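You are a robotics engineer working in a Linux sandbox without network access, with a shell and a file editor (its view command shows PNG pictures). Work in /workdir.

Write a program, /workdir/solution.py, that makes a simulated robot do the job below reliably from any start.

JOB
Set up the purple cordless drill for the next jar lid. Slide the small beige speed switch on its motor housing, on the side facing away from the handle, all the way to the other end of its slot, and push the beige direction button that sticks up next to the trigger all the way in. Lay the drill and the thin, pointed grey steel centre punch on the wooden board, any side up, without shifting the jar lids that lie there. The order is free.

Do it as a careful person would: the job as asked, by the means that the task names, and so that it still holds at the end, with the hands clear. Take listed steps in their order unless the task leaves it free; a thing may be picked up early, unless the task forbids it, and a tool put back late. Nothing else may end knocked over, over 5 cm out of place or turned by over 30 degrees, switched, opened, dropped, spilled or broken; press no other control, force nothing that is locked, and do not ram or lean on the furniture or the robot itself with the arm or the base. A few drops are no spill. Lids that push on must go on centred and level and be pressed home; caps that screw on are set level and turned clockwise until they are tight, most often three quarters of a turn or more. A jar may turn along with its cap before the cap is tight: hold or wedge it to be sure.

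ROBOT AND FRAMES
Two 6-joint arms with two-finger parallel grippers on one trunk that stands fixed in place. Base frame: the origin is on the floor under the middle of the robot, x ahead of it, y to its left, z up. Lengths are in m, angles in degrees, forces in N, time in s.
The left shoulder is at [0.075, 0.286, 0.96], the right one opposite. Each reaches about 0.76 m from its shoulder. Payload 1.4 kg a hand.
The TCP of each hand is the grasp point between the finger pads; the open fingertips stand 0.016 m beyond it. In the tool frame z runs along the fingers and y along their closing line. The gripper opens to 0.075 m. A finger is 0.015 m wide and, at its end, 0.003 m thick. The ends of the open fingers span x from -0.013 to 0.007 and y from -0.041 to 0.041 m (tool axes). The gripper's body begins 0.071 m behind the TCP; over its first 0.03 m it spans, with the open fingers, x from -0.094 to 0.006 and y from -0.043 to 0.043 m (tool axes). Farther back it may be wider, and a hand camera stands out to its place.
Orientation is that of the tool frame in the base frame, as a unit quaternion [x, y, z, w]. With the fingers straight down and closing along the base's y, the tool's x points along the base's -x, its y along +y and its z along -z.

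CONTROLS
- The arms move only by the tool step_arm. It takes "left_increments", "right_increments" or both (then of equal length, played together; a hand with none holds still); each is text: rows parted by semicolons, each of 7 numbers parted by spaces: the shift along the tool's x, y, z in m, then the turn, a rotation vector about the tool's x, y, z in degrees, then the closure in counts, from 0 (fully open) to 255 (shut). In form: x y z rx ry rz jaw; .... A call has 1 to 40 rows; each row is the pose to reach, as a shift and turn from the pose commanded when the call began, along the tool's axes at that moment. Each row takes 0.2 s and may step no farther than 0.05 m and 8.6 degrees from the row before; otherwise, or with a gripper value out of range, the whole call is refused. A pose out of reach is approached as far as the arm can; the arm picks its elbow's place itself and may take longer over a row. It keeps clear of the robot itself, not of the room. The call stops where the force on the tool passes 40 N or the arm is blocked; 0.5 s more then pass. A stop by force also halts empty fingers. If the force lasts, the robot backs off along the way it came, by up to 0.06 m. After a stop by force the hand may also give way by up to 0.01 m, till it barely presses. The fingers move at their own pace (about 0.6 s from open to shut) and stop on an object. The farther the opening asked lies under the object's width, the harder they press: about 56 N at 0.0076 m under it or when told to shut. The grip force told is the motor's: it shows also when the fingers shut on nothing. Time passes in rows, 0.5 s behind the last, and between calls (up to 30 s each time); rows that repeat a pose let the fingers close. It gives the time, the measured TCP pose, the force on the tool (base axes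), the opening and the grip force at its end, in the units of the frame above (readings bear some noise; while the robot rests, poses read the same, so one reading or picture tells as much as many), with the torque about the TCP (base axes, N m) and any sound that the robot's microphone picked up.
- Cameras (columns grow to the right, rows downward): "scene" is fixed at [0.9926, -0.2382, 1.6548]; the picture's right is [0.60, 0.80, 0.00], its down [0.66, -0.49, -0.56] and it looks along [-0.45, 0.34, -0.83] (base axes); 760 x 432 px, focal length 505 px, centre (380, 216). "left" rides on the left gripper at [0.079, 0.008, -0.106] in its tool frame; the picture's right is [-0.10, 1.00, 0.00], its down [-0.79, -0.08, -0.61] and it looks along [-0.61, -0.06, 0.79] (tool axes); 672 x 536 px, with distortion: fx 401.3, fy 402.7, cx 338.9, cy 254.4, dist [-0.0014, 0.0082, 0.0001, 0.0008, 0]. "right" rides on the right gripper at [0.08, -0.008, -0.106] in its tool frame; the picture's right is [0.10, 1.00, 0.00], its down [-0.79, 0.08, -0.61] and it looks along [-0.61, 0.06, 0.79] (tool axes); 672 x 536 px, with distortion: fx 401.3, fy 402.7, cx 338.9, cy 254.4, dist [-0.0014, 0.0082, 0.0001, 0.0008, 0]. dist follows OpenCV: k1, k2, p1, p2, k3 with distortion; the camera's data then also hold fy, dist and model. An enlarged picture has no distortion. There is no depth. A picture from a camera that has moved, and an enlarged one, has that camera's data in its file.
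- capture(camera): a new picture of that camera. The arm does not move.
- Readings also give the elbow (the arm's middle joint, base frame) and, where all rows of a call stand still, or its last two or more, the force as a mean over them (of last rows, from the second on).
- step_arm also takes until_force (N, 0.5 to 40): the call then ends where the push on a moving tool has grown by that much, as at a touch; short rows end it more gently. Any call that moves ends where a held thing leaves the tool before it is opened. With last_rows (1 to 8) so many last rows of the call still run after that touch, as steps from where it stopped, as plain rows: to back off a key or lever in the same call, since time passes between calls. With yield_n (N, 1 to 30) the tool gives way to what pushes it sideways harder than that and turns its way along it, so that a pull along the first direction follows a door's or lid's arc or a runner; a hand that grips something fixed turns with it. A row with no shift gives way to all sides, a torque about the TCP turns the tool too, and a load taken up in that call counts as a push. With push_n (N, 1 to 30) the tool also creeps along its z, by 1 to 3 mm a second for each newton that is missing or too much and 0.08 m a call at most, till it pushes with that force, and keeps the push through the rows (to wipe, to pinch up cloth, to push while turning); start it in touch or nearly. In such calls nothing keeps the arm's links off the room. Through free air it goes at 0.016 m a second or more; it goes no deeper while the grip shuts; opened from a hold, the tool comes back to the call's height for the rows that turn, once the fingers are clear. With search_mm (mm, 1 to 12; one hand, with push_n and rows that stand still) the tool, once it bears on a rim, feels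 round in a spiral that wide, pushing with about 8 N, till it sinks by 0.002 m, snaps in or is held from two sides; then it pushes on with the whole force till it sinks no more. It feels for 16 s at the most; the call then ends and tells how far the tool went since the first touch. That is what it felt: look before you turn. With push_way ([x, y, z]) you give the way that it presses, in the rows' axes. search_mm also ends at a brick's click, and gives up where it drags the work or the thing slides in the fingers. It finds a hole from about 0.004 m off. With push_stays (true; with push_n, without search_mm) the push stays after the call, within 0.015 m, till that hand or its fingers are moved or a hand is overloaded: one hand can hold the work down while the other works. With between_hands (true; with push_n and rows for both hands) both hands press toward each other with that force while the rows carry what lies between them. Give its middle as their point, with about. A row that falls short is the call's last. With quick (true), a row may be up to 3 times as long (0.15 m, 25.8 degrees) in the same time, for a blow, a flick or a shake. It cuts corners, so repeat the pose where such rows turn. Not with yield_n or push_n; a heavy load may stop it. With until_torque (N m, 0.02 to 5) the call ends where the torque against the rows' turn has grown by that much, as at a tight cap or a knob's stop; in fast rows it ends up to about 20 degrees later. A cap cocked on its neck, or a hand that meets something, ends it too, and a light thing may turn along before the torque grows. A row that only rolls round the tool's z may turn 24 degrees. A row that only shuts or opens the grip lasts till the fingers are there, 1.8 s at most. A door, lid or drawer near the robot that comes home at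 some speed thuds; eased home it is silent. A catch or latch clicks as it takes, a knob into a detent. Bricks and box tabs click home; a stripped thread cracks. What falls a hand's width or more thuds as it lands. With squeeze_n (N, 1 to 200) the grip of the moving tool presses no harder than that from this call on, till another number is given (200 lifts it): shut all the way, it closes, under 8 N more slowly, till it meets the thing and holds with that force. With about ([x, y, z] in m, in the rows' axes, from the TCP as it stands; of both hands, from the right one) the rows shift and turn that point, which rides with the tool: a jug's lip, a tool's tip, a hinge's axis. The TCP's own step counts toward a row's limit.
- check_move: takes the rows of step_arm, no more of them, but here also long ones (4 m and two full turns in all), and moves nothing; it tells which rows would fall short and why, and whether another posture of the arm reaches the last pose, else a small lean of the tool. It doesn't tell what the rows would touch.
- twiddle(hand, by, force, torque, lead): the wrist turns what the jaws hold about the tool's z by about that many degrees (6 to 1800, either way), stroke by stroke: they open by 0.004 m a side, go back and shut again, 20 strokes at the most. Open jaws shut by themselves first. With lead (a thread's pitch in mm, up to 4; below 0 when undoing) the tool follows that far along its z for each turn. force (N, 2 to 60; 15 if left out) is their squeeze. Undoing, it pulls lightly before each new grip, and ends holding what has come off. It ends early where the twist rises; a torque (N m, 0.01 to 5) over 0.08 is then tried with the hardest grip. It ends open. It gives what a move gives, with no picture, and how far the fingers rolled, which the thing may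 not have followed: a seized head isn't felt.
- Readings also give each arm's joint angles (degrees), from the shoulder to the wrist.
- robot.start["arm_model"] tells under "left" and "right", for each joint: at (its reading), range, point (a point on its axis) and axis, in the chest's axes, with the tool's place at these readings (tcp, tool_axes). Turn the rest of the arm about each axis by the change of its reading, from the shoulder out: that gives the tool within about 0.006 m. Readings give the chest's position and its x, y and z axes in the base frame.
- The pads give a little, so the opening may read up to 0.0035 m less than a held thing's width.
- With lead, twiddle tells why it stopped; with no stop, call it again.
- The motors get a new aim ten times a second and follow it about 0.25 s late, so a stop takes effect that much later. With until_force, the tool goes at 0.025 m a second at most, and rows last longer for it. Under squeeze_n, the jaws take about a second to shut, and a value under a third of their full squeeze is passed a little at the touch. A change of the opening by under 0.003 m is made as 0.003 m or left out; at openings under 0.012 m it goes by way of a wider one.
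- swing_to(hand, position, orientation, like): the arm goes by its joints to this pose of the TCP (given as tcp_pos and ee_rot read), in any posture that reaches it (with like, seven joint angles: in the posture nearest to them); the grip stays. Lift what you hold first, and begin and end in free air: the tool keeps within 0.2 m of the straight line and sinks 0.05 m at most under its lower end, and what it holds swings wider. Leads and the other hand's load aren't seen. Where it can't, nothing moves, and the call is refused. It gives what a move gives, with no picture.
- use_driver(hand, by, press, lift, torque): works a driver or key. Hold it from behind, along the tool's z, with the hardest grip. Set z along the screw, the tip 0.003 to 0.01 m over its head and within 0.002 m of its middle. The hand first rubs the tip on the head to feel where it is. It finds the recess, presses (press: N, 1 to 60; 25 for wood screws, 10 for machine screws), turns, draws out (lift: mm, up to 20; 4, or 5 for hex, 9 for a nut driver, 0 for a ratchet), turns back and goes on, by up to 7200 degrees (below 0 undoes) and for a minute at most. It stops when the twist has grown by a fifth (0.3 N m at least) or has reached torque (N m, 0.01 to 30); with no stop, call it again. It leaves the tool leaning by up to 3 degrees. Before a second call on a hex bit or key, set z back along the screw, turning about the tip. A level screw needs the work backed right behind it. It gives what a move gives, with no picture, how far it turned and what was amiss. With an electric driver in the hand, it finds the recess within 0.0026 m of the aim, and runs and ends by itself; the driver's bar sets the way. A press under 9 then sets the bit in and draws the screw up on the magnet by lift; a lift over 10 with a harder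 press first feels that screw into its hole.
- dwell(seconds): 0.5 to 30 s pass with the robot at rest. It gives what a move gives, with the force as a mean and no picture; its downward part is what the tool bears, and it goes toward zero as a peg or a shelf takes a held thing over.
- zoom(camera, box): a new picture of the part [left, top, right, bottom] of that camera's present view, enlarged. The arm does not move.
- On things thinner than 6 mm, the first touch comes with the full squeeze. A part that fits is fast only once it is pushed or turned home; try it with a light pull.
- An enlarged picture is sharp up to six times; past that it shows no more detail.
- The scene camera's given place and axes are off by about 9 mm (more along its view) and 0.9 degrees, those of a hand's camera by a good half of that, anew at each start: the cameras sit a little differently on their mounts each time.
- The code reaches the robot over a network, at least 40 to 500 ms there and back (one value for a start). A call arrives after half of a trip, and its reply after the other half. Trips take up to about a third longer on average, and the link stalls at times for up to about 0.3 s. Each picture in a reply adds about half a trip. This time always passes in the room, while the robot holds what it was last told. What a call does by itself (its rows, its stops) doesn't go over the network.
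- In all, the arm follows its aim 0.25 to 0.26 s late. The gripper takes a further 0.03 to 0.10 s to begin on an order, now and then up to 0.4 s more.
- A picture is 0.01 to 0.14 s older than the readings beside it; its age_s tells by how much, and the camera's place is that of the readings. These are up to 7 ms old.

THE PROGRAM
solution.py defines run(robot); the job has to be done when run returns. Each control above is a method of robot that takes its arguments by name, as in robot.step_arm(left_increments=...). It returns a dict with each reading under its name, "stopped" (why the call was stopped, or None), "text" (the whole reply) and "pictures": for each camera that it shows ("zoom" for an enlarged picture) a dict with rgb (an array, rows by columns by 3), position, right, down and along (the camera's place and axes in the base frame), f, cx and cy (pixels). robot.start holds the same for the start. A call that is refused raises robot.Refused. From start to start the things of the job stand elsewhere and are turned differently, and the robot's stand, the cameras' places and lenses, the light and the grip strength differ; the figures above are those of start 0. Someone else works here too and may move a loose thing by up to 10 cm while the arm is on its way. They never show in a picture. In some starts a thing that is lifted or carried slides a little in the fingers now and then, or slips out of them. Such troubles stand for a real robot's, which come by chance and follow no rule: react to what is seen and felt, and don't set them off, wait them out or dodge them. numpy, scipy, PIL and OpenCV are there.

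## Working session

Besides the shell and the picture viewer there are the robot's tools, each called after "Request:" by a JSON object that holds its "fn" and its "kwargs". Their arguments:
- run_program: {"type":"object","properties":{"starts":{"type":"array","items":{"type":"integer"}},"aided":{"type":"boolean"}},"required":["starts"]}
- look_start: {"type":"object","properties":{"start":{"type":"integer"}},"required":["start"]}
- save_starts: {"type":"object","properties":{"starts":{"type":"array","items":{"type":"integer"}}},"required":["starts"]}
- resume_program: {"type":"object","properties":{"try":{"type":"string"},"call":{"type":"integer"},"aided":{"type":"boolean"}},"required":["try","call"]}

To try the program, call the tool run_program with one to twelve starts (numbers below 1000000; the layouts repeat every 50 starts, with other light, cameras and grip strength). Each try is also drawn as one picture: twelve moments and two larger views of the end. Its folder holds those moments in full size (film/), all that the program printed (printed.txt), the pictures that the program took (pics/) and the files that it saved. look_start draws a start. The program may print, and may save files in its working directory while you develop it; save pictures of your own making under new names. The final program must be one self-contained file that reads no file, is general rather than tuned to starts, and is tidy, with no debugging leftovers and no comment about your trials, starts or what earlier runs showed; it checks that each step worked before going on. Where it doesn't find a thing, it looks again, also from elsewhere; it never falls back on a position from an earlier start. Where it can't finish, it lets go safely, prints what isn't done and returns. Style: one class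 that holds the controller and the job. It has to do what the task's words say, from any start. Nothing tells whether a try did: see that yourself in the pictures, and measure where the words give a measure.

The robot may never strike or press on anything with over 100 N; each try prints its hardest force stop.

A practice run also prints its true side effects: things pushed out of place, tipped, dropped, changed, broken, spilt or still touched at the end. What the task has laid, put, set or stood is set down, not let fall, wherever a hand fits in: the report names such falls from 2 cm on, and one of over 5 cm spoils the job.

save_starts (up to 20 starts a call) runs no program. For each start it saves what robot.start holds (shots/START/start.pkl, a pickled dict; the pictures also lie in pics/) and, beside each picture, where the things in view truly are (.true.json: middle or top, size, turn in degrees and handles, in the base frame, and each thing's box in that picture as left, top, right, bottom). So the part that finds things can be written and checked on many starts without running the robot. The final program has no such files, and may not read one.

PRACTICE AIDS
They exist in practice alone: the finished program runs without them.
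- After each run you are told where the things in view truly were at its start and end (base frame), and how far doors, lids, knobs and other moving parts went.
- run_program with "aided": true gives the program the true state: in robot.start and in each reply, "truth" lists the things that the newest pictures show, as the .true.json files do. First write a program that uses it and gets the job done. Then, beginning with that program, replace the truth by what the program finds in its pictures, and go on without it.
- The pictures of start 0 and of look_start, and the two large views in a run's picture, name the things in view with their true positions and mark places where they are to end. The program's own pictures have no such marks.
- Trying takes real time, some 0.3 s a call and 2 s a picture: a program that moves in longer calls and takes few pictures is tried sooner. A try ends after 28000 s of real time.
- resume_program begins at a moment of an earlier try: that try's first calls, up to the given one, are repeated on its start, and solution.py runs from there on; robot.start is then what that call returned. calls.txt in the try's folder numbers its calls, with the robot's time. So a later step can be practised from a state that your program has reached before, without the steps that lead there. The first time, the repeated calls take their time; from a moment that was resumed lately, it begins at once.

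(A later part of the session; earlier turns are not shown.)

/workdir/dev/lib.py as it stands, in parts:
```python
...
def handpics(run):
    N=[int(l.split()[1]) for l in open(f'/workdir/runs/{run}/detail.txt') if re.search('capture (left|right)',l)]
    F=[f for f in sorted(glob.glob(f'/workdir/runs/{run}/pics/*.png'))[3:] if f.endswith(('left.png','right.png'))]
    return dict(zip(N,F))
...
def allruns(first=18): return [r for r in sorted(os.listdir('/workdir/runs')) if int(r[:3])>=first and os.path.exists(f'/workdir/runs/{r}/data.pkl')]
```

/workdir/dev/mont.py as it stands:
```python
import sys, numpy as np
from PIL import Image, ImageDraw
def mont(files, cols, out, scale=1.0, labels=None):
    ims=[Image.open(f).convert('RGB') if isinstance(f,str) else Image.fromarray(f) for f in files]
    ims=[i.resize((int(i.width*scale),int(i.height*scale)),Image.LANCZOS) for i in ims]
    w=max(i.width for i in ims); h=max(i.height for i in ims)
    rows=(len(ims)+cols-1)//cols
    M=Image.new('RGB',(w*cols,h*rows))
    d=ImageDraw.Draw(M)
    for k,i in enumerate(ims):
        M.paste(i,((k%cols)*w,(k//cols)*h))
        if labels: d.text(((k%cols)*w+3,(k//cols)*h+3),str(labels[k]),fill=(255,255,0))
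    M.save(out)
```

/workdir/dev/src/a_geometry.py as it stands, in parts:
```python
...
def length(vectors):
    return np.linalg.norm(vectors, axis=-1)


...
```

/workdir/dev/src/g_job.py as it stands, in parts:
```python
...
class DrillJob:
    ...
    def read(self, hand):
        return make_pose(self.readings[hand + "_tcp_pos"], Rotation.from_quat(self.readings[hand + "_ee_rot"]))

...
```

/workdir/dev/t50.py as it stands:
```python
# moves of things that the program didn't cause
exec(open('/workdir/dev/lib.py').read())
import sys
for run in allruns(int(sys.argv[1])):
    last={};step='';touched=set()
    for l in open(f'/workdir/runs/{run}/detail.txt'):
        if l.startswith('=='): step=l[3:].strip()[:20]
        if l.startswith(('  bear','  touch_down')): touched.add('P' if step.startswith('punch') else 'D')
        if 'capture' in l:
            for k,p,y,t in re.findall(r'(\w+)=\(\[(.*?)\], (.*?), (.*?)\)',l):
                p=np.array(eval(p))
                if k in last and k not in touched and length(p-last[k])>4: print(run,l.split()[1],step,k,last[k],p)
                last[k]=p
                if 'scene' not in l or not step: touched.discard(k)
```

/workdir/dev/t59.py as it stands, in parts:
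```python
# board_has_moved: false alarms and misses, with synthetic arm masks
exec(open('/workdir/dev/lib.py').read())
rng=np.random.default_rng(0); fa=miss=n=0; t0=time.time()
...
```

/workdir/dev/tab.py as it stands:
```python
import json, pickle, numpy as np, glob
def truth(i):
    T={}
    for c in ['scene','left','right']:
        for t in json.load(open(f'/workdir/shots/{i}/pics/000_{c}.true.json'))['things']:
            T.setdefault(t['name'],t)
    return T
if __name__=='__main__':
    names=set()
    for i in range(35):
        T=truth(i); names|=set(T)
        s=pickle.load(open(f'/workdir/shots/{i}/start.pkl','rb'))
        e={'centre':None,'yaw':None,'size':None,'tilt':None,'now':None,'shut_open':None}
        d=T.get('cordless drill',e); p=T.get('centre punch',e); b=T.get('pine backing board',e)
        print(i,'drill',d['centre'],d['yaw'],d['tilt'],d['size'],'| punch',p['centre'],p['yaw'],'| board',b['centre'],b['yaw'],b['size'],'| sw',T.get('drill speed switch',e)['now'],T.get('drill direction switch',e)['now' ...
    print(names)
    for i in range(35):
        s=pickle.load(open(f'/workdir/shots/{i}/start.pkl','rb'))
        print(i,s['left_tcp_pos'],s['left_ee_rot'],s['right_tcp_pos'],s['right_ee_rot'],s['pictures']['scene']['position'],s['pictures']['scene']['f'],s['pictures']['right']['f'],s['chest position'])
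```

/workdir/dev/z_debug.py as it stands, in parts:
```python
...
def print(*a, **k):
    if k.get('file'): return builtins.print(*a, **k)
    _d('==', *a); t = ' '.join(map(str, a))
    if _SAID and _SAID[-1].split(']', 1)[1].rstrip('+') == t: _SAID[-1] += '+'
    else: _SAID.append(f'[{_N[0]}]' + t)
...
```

Request:
{"fn": "run_program", "kwargs": {"starts": [372402,607855,616009,207960,317412,72714,140565,225216,406417,830620,344072,657524], "aided": true}}

```text
start 372402: the program ran to its end; ended at 307 s after 170 calls; force stops 0; side effects: none; picture: runs/030_start372402/film.png
truly, at the start (base frame, m): drill speed switch middle [0.563, -0.249, 0.793], slid to 0.0 (shut 0.0, open 0.009); drill direction switch middle [0.611, -0.212, 0.797], slid to 0.004 (shut -0.004, open 0.004); cordless drill middle [0.637, -0.195, 0.793], turned 135.0 degrees; backing board top [0.605, 0.25, 0.793], turned -58.0 degrees; centre punch middle [0.377, 0.104, 0.765], turned 102.0 degrees; pine backing board middle [0.632, 0.208, 0.776], turned -58.0 degrees; chalk marker middle [0.318, 0.363, 0.768], turned -41.0 degrees; tall chalkboard sticker middle [0.234, 0.39, 0.761], turned -49.0 degrees; marker cap middle [0.352, 0.401, 0.768], turned -41.0 degrees; drill chuck middle [0.525, -0.169, 0.793], turned to -0.0 degrees (shut 0.0, open 360.0); screw band middle [0.632, 0.131, 0.801], turned 3.0 degrees; drilled jar lid middle [0.632, 0.131, 0.796], turned 3.0 degrees; oval chalkboard sticker middle [0.186, 0.426, 0.761], turned -49.0 degrees
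truly, at the end (base frame, m): cordless drill middle [0.594, 0.322, 0.827], turned -49.0 degrees; backing board top [0.605, 0.25, 0.793], turned -58.0 degrees; centre punch middle [0.642, 0.221, 0.798], turned -176.0 degrees; pine backing board middle [0.632, 0.208, 0.776], turned -58.0 degrees; binder cover middle [0.105, 0.644, 0.792], turned to -0.0 degrees (shut 0.0, open 100.0); oval chalkboard sticker middle [0.222, 0.457, 0.761], turned -49.0 degrees; oval chalkboard sticker middle [0.186, 0.426, 0.761], turned -49.0 degrees; punched card page middle [0.11, 0.641, 0.764], turned -39.0 degrees; sticker card middle [0.262, 0.453, 0.76], turned -49.0 degrees; long chalkboard sticker middle [0.276, 0.464, 0.761], turned -49.0 degrees; ring binder middle [0.106, 0.643, 0.774], turned -39.0 degrees; square chalkboard sticker middle [0.289, 0.516, 0.761], turned -49.0 degrees; tall chalkboard sticker middle [0.234, 0.39, 0.761], turned -49.0 degrees; oval chalkboard sticker middle [0.327, 0.47, 0.761], turned -49.0 degrees; chalk marker middle [0.318, 0.363, 0.768], turned -41.0 degrees; marker cap middle [0.352, 0.401, 0.768], turned -41.0 degrees
truly, parts that move: drill speed switch slides from 0 (shut) to 9 (open) mm: 0 at the start, 0 to 9 on the way, 9 at the end; drill direction switch slides from -4 (shut) to 4 (open) mm: 4 at the start, -4 to 4 on the way, -4 at the end; drill chuck turns from 0 (shut) to 360 (open) degrees: -0 at the start, -0.1 to -0 on the way, -0.1 at the end; binder cover turns from 0 (shut) to 100 (open) degrees: -0 at the start, -0 to -0 on the way, -0 at the end; drill trigger slides from 0 (shut) to 7 (open) mm: -0 at the start, -0 to -0 on the way, -0 at the end; clippers handle turns from 0 (shut) to 20 (open) degrees: 20 at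 the start, 20 to 20 on the way, 20 at the end
[11]punch l0 c9 [45]drill r-102 c9 [72]press [101]slide [144]drill l78 c7 [170]The job is done. cpu 42

start 607855: the program ran to its end; ended at 327 s after 176 calls; force stops 0; side effects: none; picture: runs/030_start607855/film.png
truly, at the start (base frame, m): drill speed switch middle [0.563, -0.249, 0.793], slid to 0.0 (shut 0.0, open 0.009); cordless drill middle [0.637, -0.195, 0.793], turned 135.0 degrees; backing board top [0.651, 0.273, 0.793], turned -62.0 degrees; centre punch middle [0.319, 0.139, 0.765], turned 141.0 degrees; pine backing board middle [0.675, 0.229, 0.776], turned -62.0 degrees; chalk marker middle [0.318, 0.363, 0.768], turned -41.0 degrees; tall chalkboard sticker middle [0.234, 0.39, 0.761], turned -49.0 degrees; marker cap middle [0.351, 0.401, 0.768], turned -41.0 degrees; oval chalkboard sticker middle [0.186, 0.426, 0.761], turned -49.0 degrees; sticker card middle [0.261, 0.453, 0.76], turned -49.0 degrees; drill chuck middle [0.525, -0.169, 0.793], turned to -0.0 degrees (shut 0.0, open 360.0); oval chalkboard sticker middle [0.222, 0.457, 0.761], turned -49.0 degrees
truly, at the end (base frame, m): drill direction switch middle [0.576, 0.35, 0.822], slid to -0.004 (shut -0.004, open 0.004); cordless drill middle [0.605, 0.361, 0.826], turned 122.0 degrees; backing board top [0.651, 0.273, 0.793], turned -62.0 degrees; centre punch middle [0.662, 0.252, 0.798], turned -146.0 degrees; pine backing board middle [0.675, 0.229, 0.776], turned -62.0 degrees; binder cover middle [0.105, 0.644, 0.792], turned to -0.0 degrees (shut 0.0, open 100.0); punched card page middle [0.109, 0.641, 0.764], turned -39.0 degrees; oval chalkboard sticker middle [0.222, 0.457, 0.761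], turned -49.0 degrees; oval chalkboard sticker middle [0.186, 0.426, 0.761], turned -49.0 degrees; ring binder middle [0.106, 0.644, 0.774], turned -39.0 degrees; sticker card middle [0.261, 0.453, 0.76], turned -49.0 degrees; square chalkboard sticker middle [0.289, 0.516, 0.761], turned -49.0 degrees; long chalkboard sticker middle [0.276, 0.464, 0.761], turned -49.0 degrees; tall chalkboard sticker middle [0.234, 0.39, 0.761], turned -49.0 degrees; oval chalkboard sticker middle [0.327, 0.47, 0.761], turned -49.0 degrees; chalk marker middle [0.379, 0.605, 0.768], turned -122.0 degrees
truly, parts that move: drill speed switch slides from 0 (shut) to 9 (open) mm: 0 at the start, 0 to 9 on the way, 9 at the end; drill chuck turns from 0 (shut) to 360 (open) degrees: -0 at the start, -0.3 to -0 on the way, -0.3 at the end; binder cover turns from 0 (shut) to 100 (open) degrees: -0 at the start, -0 to -0 on the way, -0 at the end; drill direction switch slides from -4 (shut) to 4 (open) mm: 4 at the start, -4 to 4 on the way, -4 at the end; clippers handle turns from 0 (shut) to 20 (open) degrees: 20 at the start, 20 to 20 on the way, 20 at the end; drill trigger slides from 0 (shut) to 7 (open) mm: -0 at the start, -0 to -0 on the way, -0 at the end; binder rings turns from 0 (shut) to 35 (open) degrees: -0 at the start, -0 to -0 on the way, -0 at the end
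[9]punch l0 c11 [45]drill r-102 c10 [73]press [101]slide [152]drill l-102 c8 [176]The job is done. cpu 51

start 616009: the program ran to its end; ended at 322 s after 179 calls; force stops 0; side effects: none; picture: runs/030_start616009/film.png
truly, at the start (base frame, m): drill speed switch middle [0.527, -0.214, 0.793], slid to 0.0 (shut 0.0, open 0.009); drill direction switch middle [0.576, -0.176, 0.797], slid to 0.004 (shut -0.004, open 0.004); cordless drill middle [0.601, -0.16, 0.793], turned 135.0 degrees; backing board top [0.545, 0.209, 0.793], turned 152.0 degrees; centre punch middle [0.292, 0.119, 0.765], turned 159.0 degrees; pine backing board middle [0.501, 0.231, 0.776], turned 152.0 degrees; screw band middle [0.333, 0.251, 0.801], turned -133.0 degrees; pilot-holed jar lid middle [0.333, 0.251, 0.796], turned -133.0 degrees; screw band middle [0.462, 0.298, 0.801], turned -147.0 degrees; drilled jar lid middle [0.462, 0.298, 0.796], turned -147.0 degrees; chalk marker middle [0.283, 0.398, 0.768], turned -41.0 degrees; drill chuck middle [0.489, -0.134, 0.793], turned to -0.0 degrees (shut 0.0, open 360.0); marker cap middle [0.316, 0.437, 0.768], turned -41.0 degrees; tall chalkboard sticker middle [0.198, 0.425, 0.761], turned -49.0 degrees; drill trigger middle [0.577, -0.151, 0.793], slid to -0.0 (shut 0.0, open 0.007); sticker card middle [0.226, 0.488, 0.76], turned -49.0 degrees
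truly, at the end (base frame, m): drill speed switch middle [0.659, 0.244, 0.826], slid to 0.009 (shut 0.0, open 0.009); drill direction switch middle [0.617, 0.2, 0.822], slid to -0.004 (shut -0.004, open 0.004); cordless drill middle [0.592, 0.183, 0.826], turned -45.0 degrees; centre punch middle [0.459, 0.213, 0.798], turned -162.0 degrees; pine backing board middle [0.501, 0.231, 0.776], turned 152.0 degrees; oval chalkboard sticker middle [0.187, 0.492, 0.761], turned -49.0 degrees; oval chalkboard sticker middle [0.151, 0.461, 0.761], turned -49.0 degrees; binder cover middle [0.07, 0.679, 0.792], turned to -0.0 degrees (shut 0.0, open 100.0); sticker card middle [0.226, 0.488, 0.76], turned -49.0 degrees; long chalkboard sticker middle [0.241, 0.5, 0.761], turned -49.0 degrees; square chalkboard sticker middle [0.254, 0.551, 0.761], turned -49.0 degrees; tall chalkboard sticker middle [0.198, 0.425, 0.761], turned -49.0 degrees; punched card page middle [0.074, 0.676, 0.764], turned -39.0 degrees; ring binder middle [0.071, 0.679, 0.774], turned -39.0 degrees; oval chalkboard sticker middle [0.292, 0.506, 0.761], turned -49.0 degrees; chalk marker middle [0.283, 0.398, 0.768], turned -41.0 degrees
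truly, parts that move: drill speed switch slides from 0 (shut) to 9 (open) mm: 0 at the start, 0 to 9 on the way, 9 at the end; drill direction switch slides from -4 (shut) to 4 (open) mm: 4 at the start, -4 to 4 on the way, -4 at the end; drill chuck turns from 0 (shut) to 360 (open) degrees: -0 at the start, -0.1 to -0 on the way, -0.1 at the end; drill trigger slides from 0 (shut) to 7 (open) mm: -0 at the start, -0 to -0 on the way, -0 at the end; binder cover turns from 0 (shut) to 100 (open) degrees: -0 at the start, -0 to -0 on the way, -0 at the end; clippers handle turns from 0 (shut) to 20 (open) degrees: 20 at the start, 20 to 20 on the way, 20 at the end
[9]punch l0 c7 [43]drill r-102 c8 [69]press [98]slide [141]drill l78 c6 [179]The job is done. cpu 42

start 207960: the program ran to its end; ended at 299 s after 167 calls; force stops 0; side effects: none; picture: runs/030_start207960/film.png
truly, at the start (base frame, m): drill speed switch middle [0.563, -0.249, 0.793], slid to 0.0 (shut 0.0, open 0.009); drill direction switch middle [0.611, -0.212, 0.797], slid to 0.004 (shut -0.004, open 0.004); cordless drill middle [0.637, -0.195, 0.793], turned 135.0 degrees; backing board top [0.493, 0.197, 0.793], turned 42.0 degrees; centre punch middle [0.313, 0.027, 0.765], turned 56.0 degrees; pine backing board middle [0.529, 0.232, 0.776], turned 42.0 degrees; chalk marker middle [0.318, 0.363, 0.768], turned -41.0 degrees; tall chalkboard sticker middle [0.234, 0.39, 0.761], turned -49.0 degrees; marker cap middle [0.352, 0.401, 0.768], turned -41.0 degrees; drill chuck middle [0.525, -0.169, 0.793], turned to -0.0 degrees (shut 0.0, open 360.0); screw band middle [0.605, 0.245, 0.801], turned 103.0 degrees; drilled jar lid middle [0.605, 0.245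, 0.796], turned 103.0 degrees; oval chalkboard sticker middle [0.186, 0.426, 0.761], turned -49.0 degrees; sticker card middle [0.262, 0.453, 0.76], turned -49.0 degrees; oval chalkboard sticker middle [0.222, 0.457, 0.761], turned -49.0 degrees; long chalkboard sticker middle [0.276, 0.464, 0.761], turned -49.0 degrees
truly, at the end (base frame, m): drill speed switch middle [0.447, 0.093, 0.826], slid to 0.009 (shut 0.0, open 0.009); cordless drill middle [0.441, 0.183, 0.826], turned -174.0 degrees; backing board top [0.493, 0.197, 0.793], turned 42.0 degrees; centre punch middle [0.52, 0.291, 0.798], turned 107.0 degrees; pine backing board middle [0.53, 0.232, 0.776], turned 42.0 degrees; binder cover middle [0.105, 0.644, 0.792], turned to -0.0 degrees (shut 0.0, open 100.0); oval chalkboard sticker middle [0.222, 0.457, 0.761], turned -49.0 degrees; oval chalkboard sticker middle [0.186, 0.426, 0.761], turned -49.0 degrees; punched card page middle [0.11, 0.641, 0.764], turned -39.0 degrees; sticker card middle [0.262, 0.453, 0.76], turned -49.0 degrees; ring binder middle [0.106, 0.643, 0.774], turned -39.0 degrees; long chalkboard sticker middle [0.276, 0.464, 0.761], turned -49.0 degrees; square chalkboard sticker middle [0.289, 0.516, 0.761], turned -49.0 degrees; tall chalkboard sticker middle [0.234, 0.39, 0.761], turned -49.0 degrees; oval chalkboard sticker middle [0.327, 0.47, 0.761], turned -49.0 degrees; chalk marker middle [0.318, 0.363, 0.768], turned -41.0 degrees
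truly, parts that move: drill speed switch slides from 0 (shut) to 9 (open) mm: 0 at the start, 0 to 9 on the way, 9 at the end; drill direction switch slides from -4 (shut) to 4 (open) mm: 4 at the start, -4 to 4 on the way, -4 at the end; drill chuck turns from 0 (shut) to 360 (open) degrees: -0 at the start, -0.3 to -0 on the way, -0.2 at the end; binder cover turns from 0 (shut) to 100 (open) degrees: -0 at the start, -0 to -0 on the way, -0 at the end; drill trigger slides from 0 (shut) to 7 (open) mm: -0 at the start, -0 to -0 on the way, -0 at the end; clippers handle turns from 0 (shut) to 20 (open) degrees: 20 at the start, 20 to 20 on the way, 20 at the end
[9]punch l180 c7 [43]drill r-102 c10 [70]drill l78 c6 [95]press [121]slide [167]The job is done. cpu 43

start 317412: the program ran to its end; ended at 349 s after 175 calls; force stops 0; side effects: none; picture: runs/030_start317412/film.png
truly, at the start (base frame, m): drill speed switch middle [0.563, -0.178, 0.793], slid to 0.0 (shut 0.0, open 0.009); drill direction switch middle [0.611, -0.141, 0.797], slid to 0.004 (shut -0.004, open 0.004); cordless drill middle [0.637, -0.124, 0.793], turned 135.0 degrees; backing board top [0.645, 0.358, 0.793], turned -45.0 degrees; centre punch middle [0.435, 0.064, 0.765], turned 27.0 degrees; pine backing board middle [0.681, 0.323, 0.776], turned -45.0 degrees; drill chuck middle [0.525, -0.098, 0.793], turned to -0.0 degrees (shut 0.0, open 360.0); chalk marker middle [0.318, 0.434, 0.768], turned -41.0 degrees
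truly, at the end (base frame, m): cordless drill middle [0.616, 0.437, 0.826], turned -44.0 degrees; backing board top [0.645, 0.358, 0.793], turned -45.0 degrees; centre punch middle [0.659, 0.323, 0.798], turned 30.0 degrees; pine backing board middle [0.681, 0.323, 0.776], turned -45.0 degrees; oval chalkboard sticker middle [0.186, 0.496, 0.761], turned -49.0 degrees; oval chalkboard sticker middle [0.222, 0.528, 0.761], turned -49.0 degrees; tall chalkboard sticker middle [0.234, 0.46, 0.761], turned -49.0 degrees; sticker card middle [0.262, 0.523, 0.76], turned -49.0 degrees; long chalkboard sticker middle [0.276, 0.535, 0.761], turned -49.0 degrees; square chalkboard sticker middle [0.289, 0.587, 0.761], turned -49.0 degrees; binder cover middle [0.105, 0.715, 0.792], turned to -0.0 degrees (shut 0.0, open 100.0); chalk marker middle [0.318, 0.434, 0.768], turned -41.0 degrees; oval chalkboard sticker middle [0.327, 0.541, 0.761], turned -49.0 degrees; marker cap middle [0.352, 0.472, 0.768], turned -41.0 degrees; punched card page middle [0.11, 0.711, 0.764], turned -39.0 degrees; punched card page middle [0.11, 0.711, 0.763], turned -39.0 degrees
truly, parts that move: drill speed switch slides from 0 (shut) to 9 (open) mm: 0 at the start, 0 to 9 on the way, 9 at the end; drill direction switch slides from -4 (shut) to 4 (open) mm: 4 at the start, -4 to 4 on the way, -4 at the end; drill chuck turns from 0 (shut) to 360 (open) degrees: -0 at the start, -0.1 to -0 on the way, -0.1 at the end; binder cover turns from 0 (shut) to 100 (open) degrees: -0 at the start, -0 to -0 on the way, -0 at the end; drill trigger slides from 0 (shut) to 7 (open) mm: -0 at the start, -0 to -0 on the way, -0 at the end; clippers handle turns from 0 (shut) to 20 (open) degrees: 20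 at the start, 20 to 20 on the way, 20 at the end
[20]punch l0 c9 [53]drill r-102 c11 [79]press [107]slide [149]drill l78 c7 [175]The job is done. cpu 64

start 72714: the program ran to its end; ended at 352 s after 179 calls; force stops 0; side effects: none; picture: runs/030_start72714/film.png
truly, at the start (base frame, m): drill speed switch middle [0.527, -0.213, 0.793], slid to 0.0 (shut 0.0, open 0.009); drill direction switch middle [0.576, -0.176, 0.797], slid to 0.004 (shut -0.004, open 0.004); cordless drill middle [0.601, -0.16, 0.793], turned 135.0 degrees; backing board top [0.632, 0.337, 0.793], turned -139.0 degrees; centre punch middle [0.386, 0.09, 0.765], turned 179.0 degrees; pine backing board middle [0.595, 0.303, 0.776], turned -139.0 degrees; screw band middle [0.518, 0.153, 0.801], turned -64.0 degrees; pilot-holed jar lid middle [0.518, 0.153, 0.796], turned -64.0 degrees; screw band middle [0.519, 0.291, 0.801], turned -78.0 degrees; drilled jar lid middle [0.519, 0.291, 0.796], turned -78.0 degrees; chalk marker middle [0.283, 0.398, 0.768], turned -41.0 degrees; marker cap middle [0.316, 0.437, 0.768], turned -41.0 degrees; tall chalkboard sticker middle [0.198, 0.425, 0.761], turned -49.0 degrees; drill chuck middle [0.489, -0.134, 0.793], turned to -0.0 degrees (shut 0.0, open 360.0); oval chalkboard sticker middle [0.15, 0.461, 0.761], turned -49.0 degrees; sticker card middle [0.226, 0.488, 0.76], turned -49.0 degrees
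truly, at the end (base frame, m): drill speed switch middle [0.735, 0.307, 0.826], slid to 0.009 (shut 0.0, open 0.009); cordless drill middle [0.658, 0.356, 0.826], turned -119.0 degrees; backing board top [0.632, 0.337, 0.793], turned -139.0 degrees; centre punch middle [0.6, 0.26, 0.798], turned -135.0 degrees; pine backing board middle [0.595, 0.303, 0.776], turned -139.0 degrees; oval chalkboard sticker middle [0.186, 0.492, 0.761], turned -49.0 degrees; oval chalkboard sticker middle [0.15, 0.461, 0.761], turned -49.0 degrees; binder cover middle [0.07, 0.679, 0.792], turned to -0.0 degrees (shut 0.0, open 100.0); sticker card middle [0.226, 0.488, 0.76], turned -49.0 degrees; long chalkboard sticker middle [0.241, 0.5, 0.761], turned -49.0 degrees; square chalkboard sticker middle [0.253, 0.551, 0.761], turned -49.0 degrees; tall chalkboard sticker middle [0.198, 0.425, 0.761], turned -49.0 degrees; punched card page middle [0.074, 0.676, 0.764], turned -39.0 degrees; ring binder middle [0.07, 0.679, 0.774], turned -39.0 degrees; oval chalkboard sticker middle [0.292, 0.506, 0.761], turned -49.0 degrees; chalk marker middle [0.283, 0.398, 0.768], turned -41.0 degrees
truly, parts that move: drill speed switch slides from 0 (shut) to 9 (open) mm: 0 at the start, 0 to 9 on the way, 9 at the end; drill direction switch slides from -4 (shut) to 4 (open) mm: 4 at the start, -4 to 4 on the way, -4 at the end; drill chuck turns from 0 (shut) to 360 (open) degrees: -0 at the start, -0.1 to -0 on the way, -0.1 at the end; binder cover turns from 0 (shut) to 100 (open) degrees: -0 at the start, -0 to -0 on the way, -0 at the end; drill trigger slides from 0 (shut) to 7 (open) mm: -0 at the start, -0 to -0 on the way, -0 at the end; clippers handle turns from 0 (shut) to 20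 (open) degrees: 20 at the start, 20 to 20 on the way, 20 at the end
[10]punch l0 c10 [48]drill r-102 c8 [74]press [100]slide [140]drill l78 c8 [179]The job is done. cpu 47

start 140565: the program ran to its end; ended at 381 s after 181 calls; force stops 0; side effects: none; picture: runs/030_start140565/film.png
truly, at the start (base frame, m): drill speed switch middle [0.563, -0.249, 0.793], slid to 0.0 (shut 0.0, open 0.009); drill direction switch middle [0.611, -0.212, 0.797], slid to 0.004 (shut -0.004, open 0.004); cordless drill middle [0.637, -0.195, 0.793], turned 135.0 degrees; backing board top [0.639, 0.227, 0.793], turned -42.0 degrees; centre punch middle [0.356, 0.062, 0.765], turned -114.0 degrees; pine backing board middle [0.677, 0.195, 0.776], turned -42.0 degrees; chalk marker middle [0.318, 0.363, 0.768], turned -41.0 degrees; marker cap middle [0.352, 0.401, 0.768], turned -41.0 degrees; tall chalkboard sticker middle [0.234, 0.39, 0.761], turned -49.0 degrees; oval chalkboard sticker middle [0.186, 0.426, 0.761], turned -49.0 degrees; drill chuck middle [0.525, -0.169, 0.793], turned to -0.0 degrees (shut 0.0, open 360.0); sticker card middle [0.262, 0.453, 0.76], turned -49.0 degrees; long chalkboard sticker middle [0.276, 0.464, 0.761], turned -49.0 degrees; oval chalkboard sticker middle [0.222, 0.457, 0.761], turned -49.0 degrees; oval chalkboard sticker middle [0.327, 0.47, 0.761], turned -49.0 degrees; screw band middle [0.698, 0.121, 0.801], turned 19.0 degrees
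truly, at the end (base frame, m): drill speed switch middle [0.493, 0.204, 0.826], slid to 0.009 (shut 0.0, open 0.009); drill direction switch middle [0.529, 0.253, 0.822], slid to -0.004 (shut -0.004, open 0.004); cordless drill middle [0.551, 0.273, 0.826], turned 143.0 degrees; backing board top [0.639, 0.227, 0.793], turned -42.0 degrees; centre punch middle [0.679, 0.222, 0.798], turned 8.0 degrees; pine backing board middle [0.677, 0.195, 0.776], turned -42.0 degrees; binder cover middle [0.105, 0.644, 0.792], turned to -0.0 degrees (shut 0.0, open 100.0); oval chalkboard sticker middle [0.222, 0.457, 0.761], turned -49.0 degrees; oval chalkboard sticker middle [0.186, 0.426, 0.761], turned -49.0 degrees; punched card page middle [0.11, 0.641, 0.764], turned -39.0 degrees; ring binder middle [0.106, 0.643, 0.774], turned -39.0 degrees; sticker card middle [0.262, 0.453, 0.76], turned -49.0 degrees; square chalkboard sticker middle [0.289, 0.516, 0.761], turned -49.0 degrees; long chalkboard sticker middle [0.276, 0.464, 0.761], turned -49.0 degrees; tall chalkboard sticker middle [0.234, 0.39, 0.761], turned -49.0 degrees; oval chalkboard sticker middle [0.327, 0.47, 0.761], turned -49.0 degrees
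truly, parts that move: drill speed switch slides from 0 (shut) to 9 (open) mm: 0 at the start, 0 to 9 on the way, 9 at the end; drill direction switch slides from -4 (shut) to 4 (open) mm: 4 at the start, -4 to 4 on the way, -4 at the end; drill chuck turns from 0 (shut) to 360 (open) degrees: -0 at the start, -0.1 to -0 on the way, -0.1 at the end; binder cover turns from 0 (shut) to 100 (open) degrees: -0 at the start, -0 to -0 on the way, -0 at the end; drill trigger slides from 0 (shut) to 7 (open) mm: -0 at the start, -0 to -0 on the way, -0 at the end; clippers handle turns from 0 (shut) to 20 (open) degrees: 20 at the start, 20 to 20 on the way, 20 at the end; binder rings turns from 0 (shut) to 35 (open) degrees: -0 at the start, -0 to -0 on the way, -0 at the end
[9]punch l180 c10 [45]drill r-102 c9 [72]press [99]slide [152]drill l-102 c8 [181]The job is done. cpu 45

start 225216: the program ran to its end; ended at 316 s after 186 calls; force stops 0; side effects: none; picture: runs/030_start225216/film.png
truly, at the start (base frame, m): cordless drill middle [0.601, -0.16, 0.793], turned 135.0 degrees; backing board top [0.495, 0.269, 0.793], turned -45.0 degrees; centre punch middle [0.34, 0.105, 0.765], turned 1.0 degrees; pine backing board middle [0.531, 0.234, 0.776], turned -45.0 degrees; screw band middle [0.548, 0.159, 0.801], turned 16.0 degrees; drilled jar lid middle [0.548, 0.159, 0.796], turned 16.0 degrees; drill chuck middle [0.489, -0.134, 0.793], turned to -0.0 degrees (shut 0.0, open 360.0); chalk marker middle [0.283, 0.398, 0.768], turned -41.0 degrees; tall chalkboard sticker middle [0.198, 0.425, 0.761], turned -49.0 degrees; drill trigger middle [0.577, -0.151, 0.793], slid to -0.0 (shut 0.0, open 0.007); marker cap middle [0.316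, 0.437, 0.768], turned -41.0 degrees
truly, at the end (base frame, m): drill direction switch middle [0.476, 0.342, 0.822], slid to -0.004 (shut -0.004, open 0.004); cordless drill middle [0.452, 0.324, 0.826], turned -40.0 degrees; backing board top [0.495, 0.269, 0.793], turned -45.0 degrees; centre punch middle [0.494, 0.221, 0.798], turned -114.0 degrees; pine backing board middle [0.531, 0.234, 0.776], turned -45.0 degrees; oval chalkboard sticker middle [0.186, 0.492, 0.761], turned -49.0 degrees; oval chalkboard sticker middle [0.15, 0.461, 0.761], turned -49.0 degrees; binder cover middle [0.07, 0.679, 0.792], turned to -0.0 degrees (shut 0.0, open 100.0); sticker card middle [0.226, 0.488, 0.76], turned -49.0 degrees; long chalkboard sticker middle [0.241, 0.5, 0.761], turned -49.0 degrees; square chalkboard sticker middle [0.253, 0.551, 0.761], turned -49.0 degrees; tall chalkboard sticker middle [0.198, 0.425, 0.761], turned -49.0 degrees; punched card page middle [0.074, 0.676, 0.764], turned -39.0 degrees; ring binder middle [0.07, 0.679, 0.774], turned -39.0 degrees; oval chalkboard sticker middle [0.292, 0.506, 0.761], turned -49.0 degrees; chalk marker middle [0.283, 0.398, 0.768], turned -41.0 degrees
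truly, parts that move: drill chuck turns from 0 (shut) to 360 (open) degrees: -0 at the start, -0 to -0 on the way, -0 at the end; drill trigger slides from 0 (shut) to 7 (open) mm: -0 at the start, -0 to -0 on the way, -0 at the end; binder cover turns from 0 (shut) to 100 (open) degrees: -0 at the start, -0 to -0 on the way, -0 at the end; drill speed switch slides from 0 (shut) to 9 (open) mm: 0 at the start, 0 to 9 on the way, 9 at the end; drill direction switch slides from -4 (shut) to 4 (open) mm: 4 at the start, -4 to 4 on the way, -4 at the end; clippers handle turns from 0 (shut) to 20 (open) degrees: 20 at the start, 20 to 20 on the way, 20 at the end
[20]punch l180 c6 [57]drill r-102 c8 [86]press [113]slide [157]drill l78 c7 [186]The job is done. cpu 55

start 406417: the program ran to its end; ended at 305 s after 164 calls; force stops 0; side effects: none; picture: runs/030_start406417/film.png
truly, at the start (base frame, m): drill direction switch middle [0.611, -0.212, 0.797], slid to 0.004 (shut -0.004, open 0.004); cordless drill middle [0.637, -0.195, 0.793], turned 135.0 degrees; backing board top [0.518, 0.247, 0.793], turned 30.0 degrees; centre punch middle [0.415, -0.017, 0.765], turned 168.0 degrees; pine backing board middle [0.561, 0.273, 0.776], turned 30.0 degrees; chalk marker middle [0.318, 0.363, 0.768], turned -41.0 degrees; tall chalkboard sticker middle [0.234, 0.39, 0.761], turned -49.0 degrees; marker cap middle [0.352, 0.401, 0.768], turned -41.0 degrees; drill chuck middle [0.525, -0.169, 0.793], turned to -0.0 degrees (shut 0.0, open 360.0); oval chalkboard sticker middle [0.186, 0.426, 0.761], turned -49.0 degrees; sticker card middle [0.262, 0.453, 0.76], turned -49.0 degrees; oval chalkboard sticker middle [0.222, 0.457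, 0.761], turned -49.0 degrees; long chalkboard sticker middle [0.276, 0.464, 0.761], turned -49.0 degrees; oval chalkboard sticker middle [0.327, 0.47, 0.761], turned -49.0 degrees; screw band middle [0.638, 0.27, 0.801], turned 91.0 degrees
truly, at the end (base frame, m): drill speed switch middle [0.525, 0.12, 0.826], slid to 0.009 (shut 0.0, open 0.009); cordless drill middle [0.482, 0.199, 0.826], turned -148.0 degrees; backing board top [0.518, 0.247, 0.793], turned 30.0 degrees; centre punch middle [0.54, 0.305, 0.798], turned 106.0 degrees; pine backing board middle [0.561, 0.273, 0.776], turned 30.0 degrees; binder cover middle [0.105, 0.644, 0.792], turned to -0.0 degrees (shut 0.0, open 100.0); oval chalkboard sticker middle [0.186, 0.426, 0.761], turned -49.0 degrees; oval chalkboard sticker middle [0.222, 0.457, 0.761], turned -49.0 degrees; sticker card middle [0.262, 0.453, 0.76], turned -49.0 degrees; punched card page middle [0.11, 0.641, 0.764], turned -39.0 degrees; long chalkboard sticker middle [0.276, 0.464, 0.761], turned -49.0 degrees; square chalkboard sticker middle [0.289, 0.516, 0.761], turned -49.0 degrees; tall chalkboard sticker middle [0.234, 0.39, 0.761], turned -49.0 degrees; ring binder middle [0.106, 0.643, 0.774], turned -39.0 degrees; oval chalkboard sticker middle [0.327, 0.47, 0.761], turned -49.0 degrees; chalk marker middle [0.318, 0.363, 0.768], turned -41.0 degrees
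truly, parts that move: drill direction switch slides from -4 (shut) to 4 (open) mm: 4 at the start, -4 to 4 on the way, -4 at the end; drill chuck turns from 0 (shut) to 360 (open) degrees: -0 at the start, -0 to -0 on the way, -0 at the end; binder cover turns from 0 (shut) to 100 (open) degrees: -0 at the start, -0 to -0 on the way, -0 at the end; drill trigger slides from 0 (shut) to 7 (open) mm: -0 at the start, -0 to -0 on the way, -0 at the end; drill speed switch slides from 0 (shut) to 9 (open) mm: 0 at the start, 0 to 9 on the way, 9 at the end; clippers handle turns from 0 (shut) to 20 (open) degrees: 20 at the start, 20 to 20 on the way, 20 at the end
[10]punch l0 c7 [48]drill r-102 c9 [74]press [97]slide [141]drill l78 c5 [164]The job is done. cpu 47

start 830620: the program ran to its end; ended at 331 s after 179 calls; force stops 0; side effects: none; picture: runs/030_start830620/film.png
truly, at the start (base frame, m): drill speed switch middle [0.563, -0.249, 0.793], slid to 0.0 (shut 0.0, open 0.009); drill direction switch middle [0.611, -0.212, 0.797], slid to 0.004 (shut -0.004, open 0.004); cordless drill middle [0.637, -0.195, 0.793], turned 135.0 degrees; backing board top [0.683, 0.262, 0.793], turned -136.0 degrees; centre punch middle [0.308, 0.128, 0.765], turned 64.0 degrees; pine backing board middle [0.647, 0.227, 0.776], turned -136.0 degrees; chalk marker middle [0.318, 0.363, 0.768], turned -41.0 degrees; screw band middle [0.577, 0.073, 0.801], turned -61.0 degrees; pilot-holed jar lid middle [0.577, 0.073, 0.796], turned -61.0 degrees; tall chalkboard sticker middle [0.234, 0.39, 0.761], turned -49.0 degrees; screw band middle [0.572, 0.211, 0.801], turned -75.0 degrees; drilled jar lid middle [0.572, 0.211, 0.796], turned -75.0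 degrees; marker cap middle [0.352, 0.401, 0.768], turned -41.0 degrees; drill chuck middle [0.525, -0.169, 0.793], turned to -0.0 degrees (shut 0.0, open 360.0); oval chalkboard sticker middle [0.186, 0.426, 0.761], turned -49.0 degrees; sticker card middle [0.262, 0.453, 0.76], turned -49.0 degrees
truly, at the end (base frame, m): drill speed switch middle [0.79, 0.342, 0.826], slid to 0.009 (shut 0.0, open 0.009); drill direction switch middle [0.73, 0.34, 0.822], slid to -0.004 (shut -0.004, open 0.004); cordless drill middle [0.7, 0.345, 0.826], turned -89.0 degrees; backing board top [0.683, 0.262, 0.793], turned -136.0 degrees; centre punch middle [0.636, 0.258, 0.798], turned 166.0 degrees; pine backing board middle [0.647, 0.227, 0.776], turned -136.0 degrees; binder cover middle [0.105, 0.644, 0.792], turned to -0.0 degrees (shut 0.0, open 100.0); oval chalkboard sticker middle [0.222, 0.457, 0.761], turned -49.0 degrees; oval chalkboard sticker middle [0.186, 0.426, 0.761], turned -49.0 degrees; punched card page middle [0.11, 0.641, 0.764], turned -39.0 degrees; ring binder middle [0.106, 0.643, 0.774], turned -39.0 degrees; sticker card middle [0.262, 0.453, 0.76], turned -49.0 degrees; square chalkboard sticker middle [0.289, 0.516, 0.761], turned -49.0 degrees; long chalkboard sticker middle [0.276, 0.464, 0.761], turned -49.0 degrees; tall chalkboard sticker middle [0.234, 0.39, 0.761], turned -49.0 degrees; oval chalkboard sticker middle [0.327, 0.47, 0.761], turned -49.0 degrees
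truly, parts that move: drill speed switch slides from 0 (shut) to 9 (open) mm: 0 at the start, 0 to 9 on the way, 9 at the end; drill direction switch slides from -4 (shut) to 4 (open) mm: 4 at the start, -4 to 4 on the way, -4 at the end; drill chuck turns from 0 (shut) to 360 (open) degrees: -0 at the start, -0 to -0 on the way, -0 at the end; binder cover turns from 0 (shut) to 100 (open) degrees: -0 at the start, -0 to -0 on the way, -0 at the end; drill trigger slides from 0 (shut) to 7 (open) mm: -0 at the start, -0 to -0 on the way, -0 at the end
[9]punch l0 c10 [44]drill r-102 c9 [73]press [97]slide [137]drill l78 c9 [179]The job is done. cpu 42

start 344072: the program ran to its end; ended at 426 s after 198 calls; force stops 0; side effects: none; picture: runs/030_start344072/film.png
truly, at the start (base frame, m): drill speed switch middle [0.598, -0.214, 0.793], slid to 0.0 (shut 0.0, open 0.009); drill direction switch middle [0.647, -0.176, 0.797], slid to 0.004 (shut -0.004, open 0.004); cordless drill middle [0.672, -0.16, 0.793], turned 135.0 degrees; backing board top [0.566, 0.269, 0.793], turned -45.0 degrees; centre punch middle [0.411, -0.014, 0.765], turned 25.0 degrees; pine backing board middle [0.602, 0.234, 0.776], turned -45.0 degrees; drill chuck middle [0.56, -0.134, 0.793], turned to -0.0 degrees (shut 0.0, open 360.0); chalk marker middle [0.354, 0.398, 0.768], turned -41.0 degrees; drill trigger middle [0.648, -0.151, 0.793], slid to -0.0 (shut 0.0, open 0.007); tall chalkboard sticker middle [0.269, 0.425, 0.761], turned -49.0 degrees; screw band middle [0.619, 0.159, 0.801], turned 16.0 degrees; drilled jar lid middle [0.619, 0.159, 0.796], turned 16.0 degrees; marker cap middle [0.387, 0.437, 0.768], turned -41.0 degrees; oval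 chalkboard sticker middle [0.221, 0.461, 0.761], turned -49.0 degrees
truly, at the end (base frame, m): drill speed switch middle [0.592, 0.405, 0.826], slid to 0.009 (shut 0.0, open 0.009); drill direction switch middle [0.555, 0.356, 0.822], slid to -0.004 (shut -0.004, open 0.004); cordless drill middle [0.532, 0.336, 0.826], turned -38.0 degrees; backing board top [0.566, 0.269, 0.793], turned -45.0 degrees; centre punch middle [0.574, 0.251, 0.798], turned 63.0 degrees; pine backing board middle [0.602, 0.234, 0.776], turned -45.0 degrees; binder cover middle [0.141, 0.679, 0.792], turned to -0.0 degrees (shut 0.0, open 100.0); oval chalkboard sticker middle [0.221, 0.461, 0.761], turned -49.0 degrees; oval chalkboard sticker middle [0.257, 0.492, 0.761], turned -49.0 degrees; punched card page middle [0.145, 0.676, 0.764], turned -39.0 degrees; ring binder middle [0.141, 0.679, 0.774], turned -39.0 degrees; sticker card middle [0.297, 0.488, 0.76], turned -49.0 degrees; tall chalkboard sticker middle [0.269, 0.425, 0.761], turned -49.0 degrees; long chalkboard sticker middle [0.312, 0.5, 0.761], turned -49.0 degrees; square chalkboard sticker middle [0.324, 0.551, 0.761], turned -49.0 degrees; oval chalkboard sticker middle [0.362, 0.506, 0.761], turned -49.0 degrees
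truly, parts that move: drill speed switch slides from 0 (shut) to 9 (open) mm: 0 at the start, 0 to 9 on the way, 9 at the end; drill direction switch slides from -4 (shut) to 4 (open) mm: 4 at the start, -4 to 4 on the way, -4 at the end; drill chuck turns from 0 (shut) to 360 (open) degrees: -0 at the start, -0.1 to -0 on the way, -0 at the end; drill trigger slides from 0 (shut) to 7 (open) mm: -0 at the start, -0 to -0 on the way, -0 at the end; binder cover turns from 0 (shut) to 100 (open) degrees: -0 at the start, -0 to -0 on the way, -0 at the end
[9]punch l0 c8 [45]drill r180 c6 [76]drill r-102 c9 [102]press [126]slide [171]drill l78 c7 [198]The job is done. cpu 64

start 657524: the program ran to its end; ended at 324 s after 174 calls; force stops 0; side effects: none; picture: runs/030_start657524/film.png
truly, at the start (base frame, m): drill speed switch middle [0.563, -0.249, 0.793], slid to 0.0 (shut 0.0, open 0.009); drill direction switch middle [0.611, -0.212, 0.797], slid to 0.004 (shut -0.004, open 0.004); cordless drill middle [0.637, -0.195, 0.793], turned 135.0 degrees; backing board top [0.521, 0.224, 0.793], turned -17.0 degrees; centre punch middle [0.319, -0.017, 0.765], turned 96.0 degrees; pine backing board middle [0.569, 0.21, 0.776], turned -17.0 degrees; drill chuck middle [0.525, -0.169, 0.793], turned to -0.0 degrees (shut 0.0, open 360.0); chalk marker middle [0.318, 0.363, 0.768], turned -41.0 degrees; drill trigger middle [0.612, -0.187, 0.793], slid to -0.0 (shut 0.0, open 0.007); screw band middle [0.62, 0.153, 0.801], turned 44.0 degrees; drilled jar lid middle [0.62, 0.153, 0.796], turned 44.0 degrees
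truly, at the end (base frame, m): drill speed switch middle [0.483, 0.355, 0.826], slid to 0.009 (shut 0.0, open 0.009); cordless drill middle [0.457, 0.269, 0.826], turned -13.0 degrees; backing board top [0.521, 0.224, 0.793], turned -17.0 degrees; centre punch middle [0.554, 0.212, 0.798], turned -150.0 degrees; pine backing board middle [0.569, 0.21, 0.776], turned -17.0 degrees; chalk marker middle [0.318, 0.363, 0.768], turned -41.0 degrees
truly, parts that move: drill speed switch slides from 0 (shut) to 9 (open) mm: 0 at the start, 0 to 9 on the way, 9 at the end; drill direction switch slides from -4 (shut) to 4 (open) mm: 4 at the start, -4 to 4 on the way, -4 at the end; drill chuck turns from 0 (shut) to 360 (open) degrees: -0 at the start, -0.1 to -0 on the way, -0.1 at the end; drill trigger slides from 0 (shut) to 7 (open) mm: -0 at the start, -0 to -0 on the way, -0 at the end; binder cover turns from 0 (shut) to 100 (open) degrees: -0 at the start, -0 to -0 on the way, -0 at the end; clippers handle turns from 0 (shut) to 20 (open) degrees: 20 at the start, 20 to 20 on the way, 20 at the end; binder rings turns from 0 (shut) to 35 (open) degrees: -0 at the start, -0 to -0 on the way, -0 at the end; binder spine turns from 0 (shut) to 88 (open) degrees: -0 at the start, -0 to -0 on the way, -0 at the end
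[9]punch l0 c7 [47]drill r-102 c10 [76]press [99]slide [146]drill l78 c8 [174]The job is done. cpu 44
```

```bash
cd /workdir/dev; python3 audit.py 30; python3 t50.py 30; grep -h "board moved" ../runs/030*/detail.txt | sort | uniq -c; for r in 030_start317412 030_start225216; do grep -E "punch\?|capture|SURVEY" ../runs/$r/detail.txt | cut -c1-100 | head -22; done
```

```text
30/140565 zone 34 88 z 826 90 798 feet 29 73 gaps 104 61 48 moved [0, 0, 0] bt
30/207960 zone 81 47 z 826 90 798 feet 32 37 gaps 92 36 28 moved [1, 0, 0] bt
30/225216 zone 60 74 z 826 90 798 feet 45 51 gaps 40 34 41 moved [0, 0, 0] bt
30/317412 zone 53 94 z 826 90 798 feet 38 76 gaps 45 44 48 moved [0, 0, 0] bt
30/344072 zone 58 102 z 826 90 798 feet 46 85 gaps 53 45 25 moved [0, 0, 0] bt
30/372402 zone 63 85 z 827 90 798 feet 41 80 gaps 56 48 45 moved [0, 0, 0] bt
30/406417 zone 74 71 z 826 90 798 feet 48 46 gaps 70 48 50 moved [0, 0, 0] bt
30/607855 zone 30 106 z 826 90 798 feet 24 82 gaps 106 46 46 moved [0, 0, 0] bt
30/616009 zone 77 51 z 826 90 798 feet 41 61 gaps 79 40 55 moved [0, 0, 0] bt
30/657524 zone 55 94 z 826 90 798 feet 46 94 gaps 48 43 41 moved [0, 0, 0] bt
30/72714 zone 97 55 z 826 90 798 feet 44 94 gaps 52 39 26 moved [0, 0, 0] bt
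30/830620 zone 59 80 z 826 90 798 feet 19 60 gaps 64 17 32 moved [0, 0, 0] bt
     36   board moved False
  # 5 capture scene D=([637, -124, 793], 135.0, 90) P=([435, 64, 765], 27.0, 0) B=([681, 323, 776], 
  # 6 capture scene D=([637, -124, 793], 135.0, 90) P=([435, 64, 765], 27.0, 0) B=([681, 323, 776], 
  punch? q 0.61 seen 1.00 [432  66 765]
  punch? q 0.42 seen 1.00 [133 623 764]
  punch? q 0.47 seen 1.00 [214 721 765]
  punch? q 0.03 seen 1.00 [288 525 765]
  punch? q 0.03 seen 1.00 [310 438 765]
  punch? q 0.05 seen 1.00 [365 686 765]
  punch? q 0.13 seen 1.00 [237 448 765]
  punch? q -0.02 seen 1.00 [702 294 798]
  punch? q -0.14 seen 1.00 [749 113 765]
  punch? q -0.18 seen 1.00 [447 393 765]
  punch? q 0.35 seen 1.00 [ 688 -114  765]
  punch? q -0.25 seen 0.75 [175  74 765]
SURVEY [('B', [680, 326, 793], 135), ('drill', [636, -122, 793], 135), ('punch', [432, 66, 765], 29)
  # 22 capture left D=([637, -124, 793], 135.0, 90) P=([435, 64, 765], 27.0, 0) B=([681, 323, 776], 
  # 26 capture left D=([637, -124, 793], 135.0, 90) P=([435, 64, 765], 27.0, 0) B=([681, 323, 776], 
  # 29 capture left D=([637, -124, 793], 135.0, 90) P=([435, 64, 765], 27.0, 0) B=([681, 323, 776], 
  # 39 capture scene D=([637, -124, 793], 135.0, 90) P=([656, 323, 832], 33.0, 48) B=([681, 323, 776
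  # 50 capture scene D=([637, -124, 793], 135.0, 90) P=([659, 323, 798], 30.0, 90) B=([681, 323, 776
  punch? q 0.79 seen 1.00 [670 336 798]
SURVEY [('B', [680, 326, 793], 135), ('drill', [636, -122, 793], 135), ('punch', [670, 336, 798], -1
  # 5 capture scene D=([601, -160, 793], 135.0, 90) P=([340, 105, 765], 1.0, 0) B=([531, 234, 776], 
  # 6 capture scene D=([601, -160, 793], 135.0, 90) P=([340, 105, 765], 1.0, 0) B=([531, 234, 776], 
  punch? q 0.53 seen 1.00 [347 108 765]
  punch? q 0.23 seen 1.00 [315 665 765]
  punch? q 0.12 seen 1.00 [245 500 765]
  punch? q 0.23 seen 1.00 [172 682 765]
  punch? q 0.24 seen 1.00 [114 605 765]
  punch? q -0.05 seen 0.99 [153   9 765]
  punch? q -0.01 seen 1.00 [ 394 -219  765]
  punch? q 0.38 seen 1.00 [319 242 765]
  punch? q 0.33 seen 1.00 [196 416 765]
  punch? q 0.03 seen 1.00 [254 371 765]
  punch? q -0.18 seen 1.00 [ 489 -314  765]
  punch? q -0.12 seen 1.00 [673 209 798]
SURVEY [('B', [524, 237, 793], 135), ('drill', [594, -159, 793], 135), ('punch', [347, 108, 765], -1
  # 22 capture left D=([601, -160, 793], 135.0, 90) P=([340, 105, 765], 1.0, 0) B=([531, 234, 776], 
  # 26 capture left D=([601, -160, 793], 135.0, 90) P=([340, 105, 765], 1.0, 0) B=([531, 234, 776], 
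  # 29 capture left D=([601, -160, 793], 135.0, 90) P=([340, 105, 765], 1.0, 0) B=([531, 234, 776], 
  # 40 capture scene D=([601, -160, 793], 135.0, 90) P=([493, 220, 845], -113.0, 5) B=([531, 234, 77
  # 54 capture scene D=([601, -160, 793], 135.0, 90) P=([494, 221, 798], -114.0, 30) B=([531, 234, 7
  punch? q 0.80 seen 1.00 [482 212 798]
SURVEY [('B', [524, 237, 793], 135), ('drill', [594, -159, 793], 135), ('punch', [483, 212, 798], 67
```

```bash
cd /workdir/dev; cat > t60.py <<'E'
exec(open('/workdir/dev/lib.py').read())
import sys
first=[];later=[];false=[];hand=[]
for run in allruns(int(sys.argv[1])):
    L=open(f'/workdir/runs/{run}/detail.txt').read().split('\n'); cur=[]; n=0; cam=None
    for l in L:
        if 'capture' in l: cam=l.split()[3]
        if 'punch?' in l and cam=='scene': cur.append((float(l.split()[2]),np.array([float(x) for x in l.split('[')[1].strip(']').split()])))
        if 'fit punch' in l: hand.append(float(l.split()[3]))
        if l.startswith('SURVEY'):
            p=np.array(eval(l[7:l.index(' lids')])[2][1])
            real=[q for q,x in cur if length((x-p)[:2])<35]; false+=[q for q,x in cur if length((x-p)[:2])>=35]
            if real: (later if n else first).append(max(real))
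            n+=1; cur=[]
for name,a in (('first',first),('later',later),('false',false),('hand',hand)): print(name,len(a),np.sort(a)[:12] if name!='false' else np.sort(a)[-12:],np.median(a))
E
python3 t60.py 25
```

```text
first 51 [0.53 0.61 0.63 0.64 0.65 0.66 0.68 0.69 0.69 0.69 0.7  0.71] 0.81
later 291 [-0.34 -0.22  0.09  0.35  0.36  0.36  0.36  0.37  0.38  0.38  0.39  0.42] 0.8
false 350 [0.43 0.44 0.44 0.44 0.44 0.44 0.45 0.45 0.46 0.47 0.54 0.63] 0.07
hand 113 [0.25 0.37 0.41 0.47 0.47 0.48 0.49 0.5  0.52 0.53 0.53 0.55] 0.74
```

```bash
cd /workdir/dev; cat > t61.py <<'E'
exec(open('/workdir/dev/lib.py').read())
import sys
for run in allruns(int(sys.argv[1])):
    L=open(f'/workdir/runs/{run}/detail.txt').read().split('\n'); cur=[]; n=0; cam=None; out=[]; caps=0
    for l in L:
        if 'capture' in l: cam=l.split()[3]; call=l.split()[1]
        if 'punch?' in l: cur.append((float(l.split()[2]),np.array([float(x) for x in l.split('[')[1].strip(']').split()]),cam,call))
        if l.startswith('=='): cur=[]; inside=True
        if 'fit punch' in l: cur=[]
        if l.startswith('SURVEY'):
            p=np.array(eval(l[7:l.index(' lids')])[2][1])
            real=[(q,c[0]+k) for q,x,c,k in cur if length((x-p)[:2])<35]
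            if not real or max(real)[0]<0.5 or len({k for *_,k in cur})>1: out.append(real)
            n+=1; cur=[]
    if out: print(run,out)
E
python3 t61.py 25
```

```text
025_start26 [[(0.49, 's45'), (0.49, 's45')], [(0.49, 's86'), (0.49, 's86')], [(0.49, 's125'), (0.49, 's125')], [(0.49, 's164'), (0.49, 's164')], [(0.48, 's219'), (0.49, 's219')], [(0.46, 's257'), (0.48, 's257')]]
026_start50 [[(-0.34, 's198')]]
026_start62 [[(-0.22, 's189')]]
027_start74 [[(0.42, 's167'), (0.3, 's167')]]
028_start88 [[(0.38, 's40'), (-0.01, 's40'), (0.37, 's57'), (0.04, 's57'), (0.34, 'l77'), (0.47, 'l79'), (0.5, 'r87')], [(0.53, 'l133'), (0.65, 'l135')], [(0.35, 's174'), (0.36, 's174'), (0.35, 's191'), (0.36, 's191'), (0.43, 'l205'), (0.4, 'l205')], [(0.35, 's233'), (0.36, 's233'), (0.36, 's250'), (0.36, 's250'), (0.42, 'l264'), (0.43, 'l264')], [(0.35, 's292'), (0.36, 's292'), (0.36, 's309'), (0.36, 's309'), (0.4, 'l323'), (0.39, 'l323')], [(0.35, 's351'), (0.35, 's351'), (0.35, 's368'), (0.35, 's368'), (0.44, 'l382'), (0.44, 'l382')], [(0.35, 's427'), (0.36, 's427'), (0.35, 's444'), (0.37, 's444'), (0.43, 'l458'), (0.44, 'l458')], [(0.38, 's487'), (0.38, 's487')]]
028_start90 [[(0.4, 's187'), (0.42, 's187')]]
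029_start90 [[(0.39, 's210'), (0.37, 's210')]]
030_start616009 [[(0.09, 's165'), (0.09, 's165')]]
```

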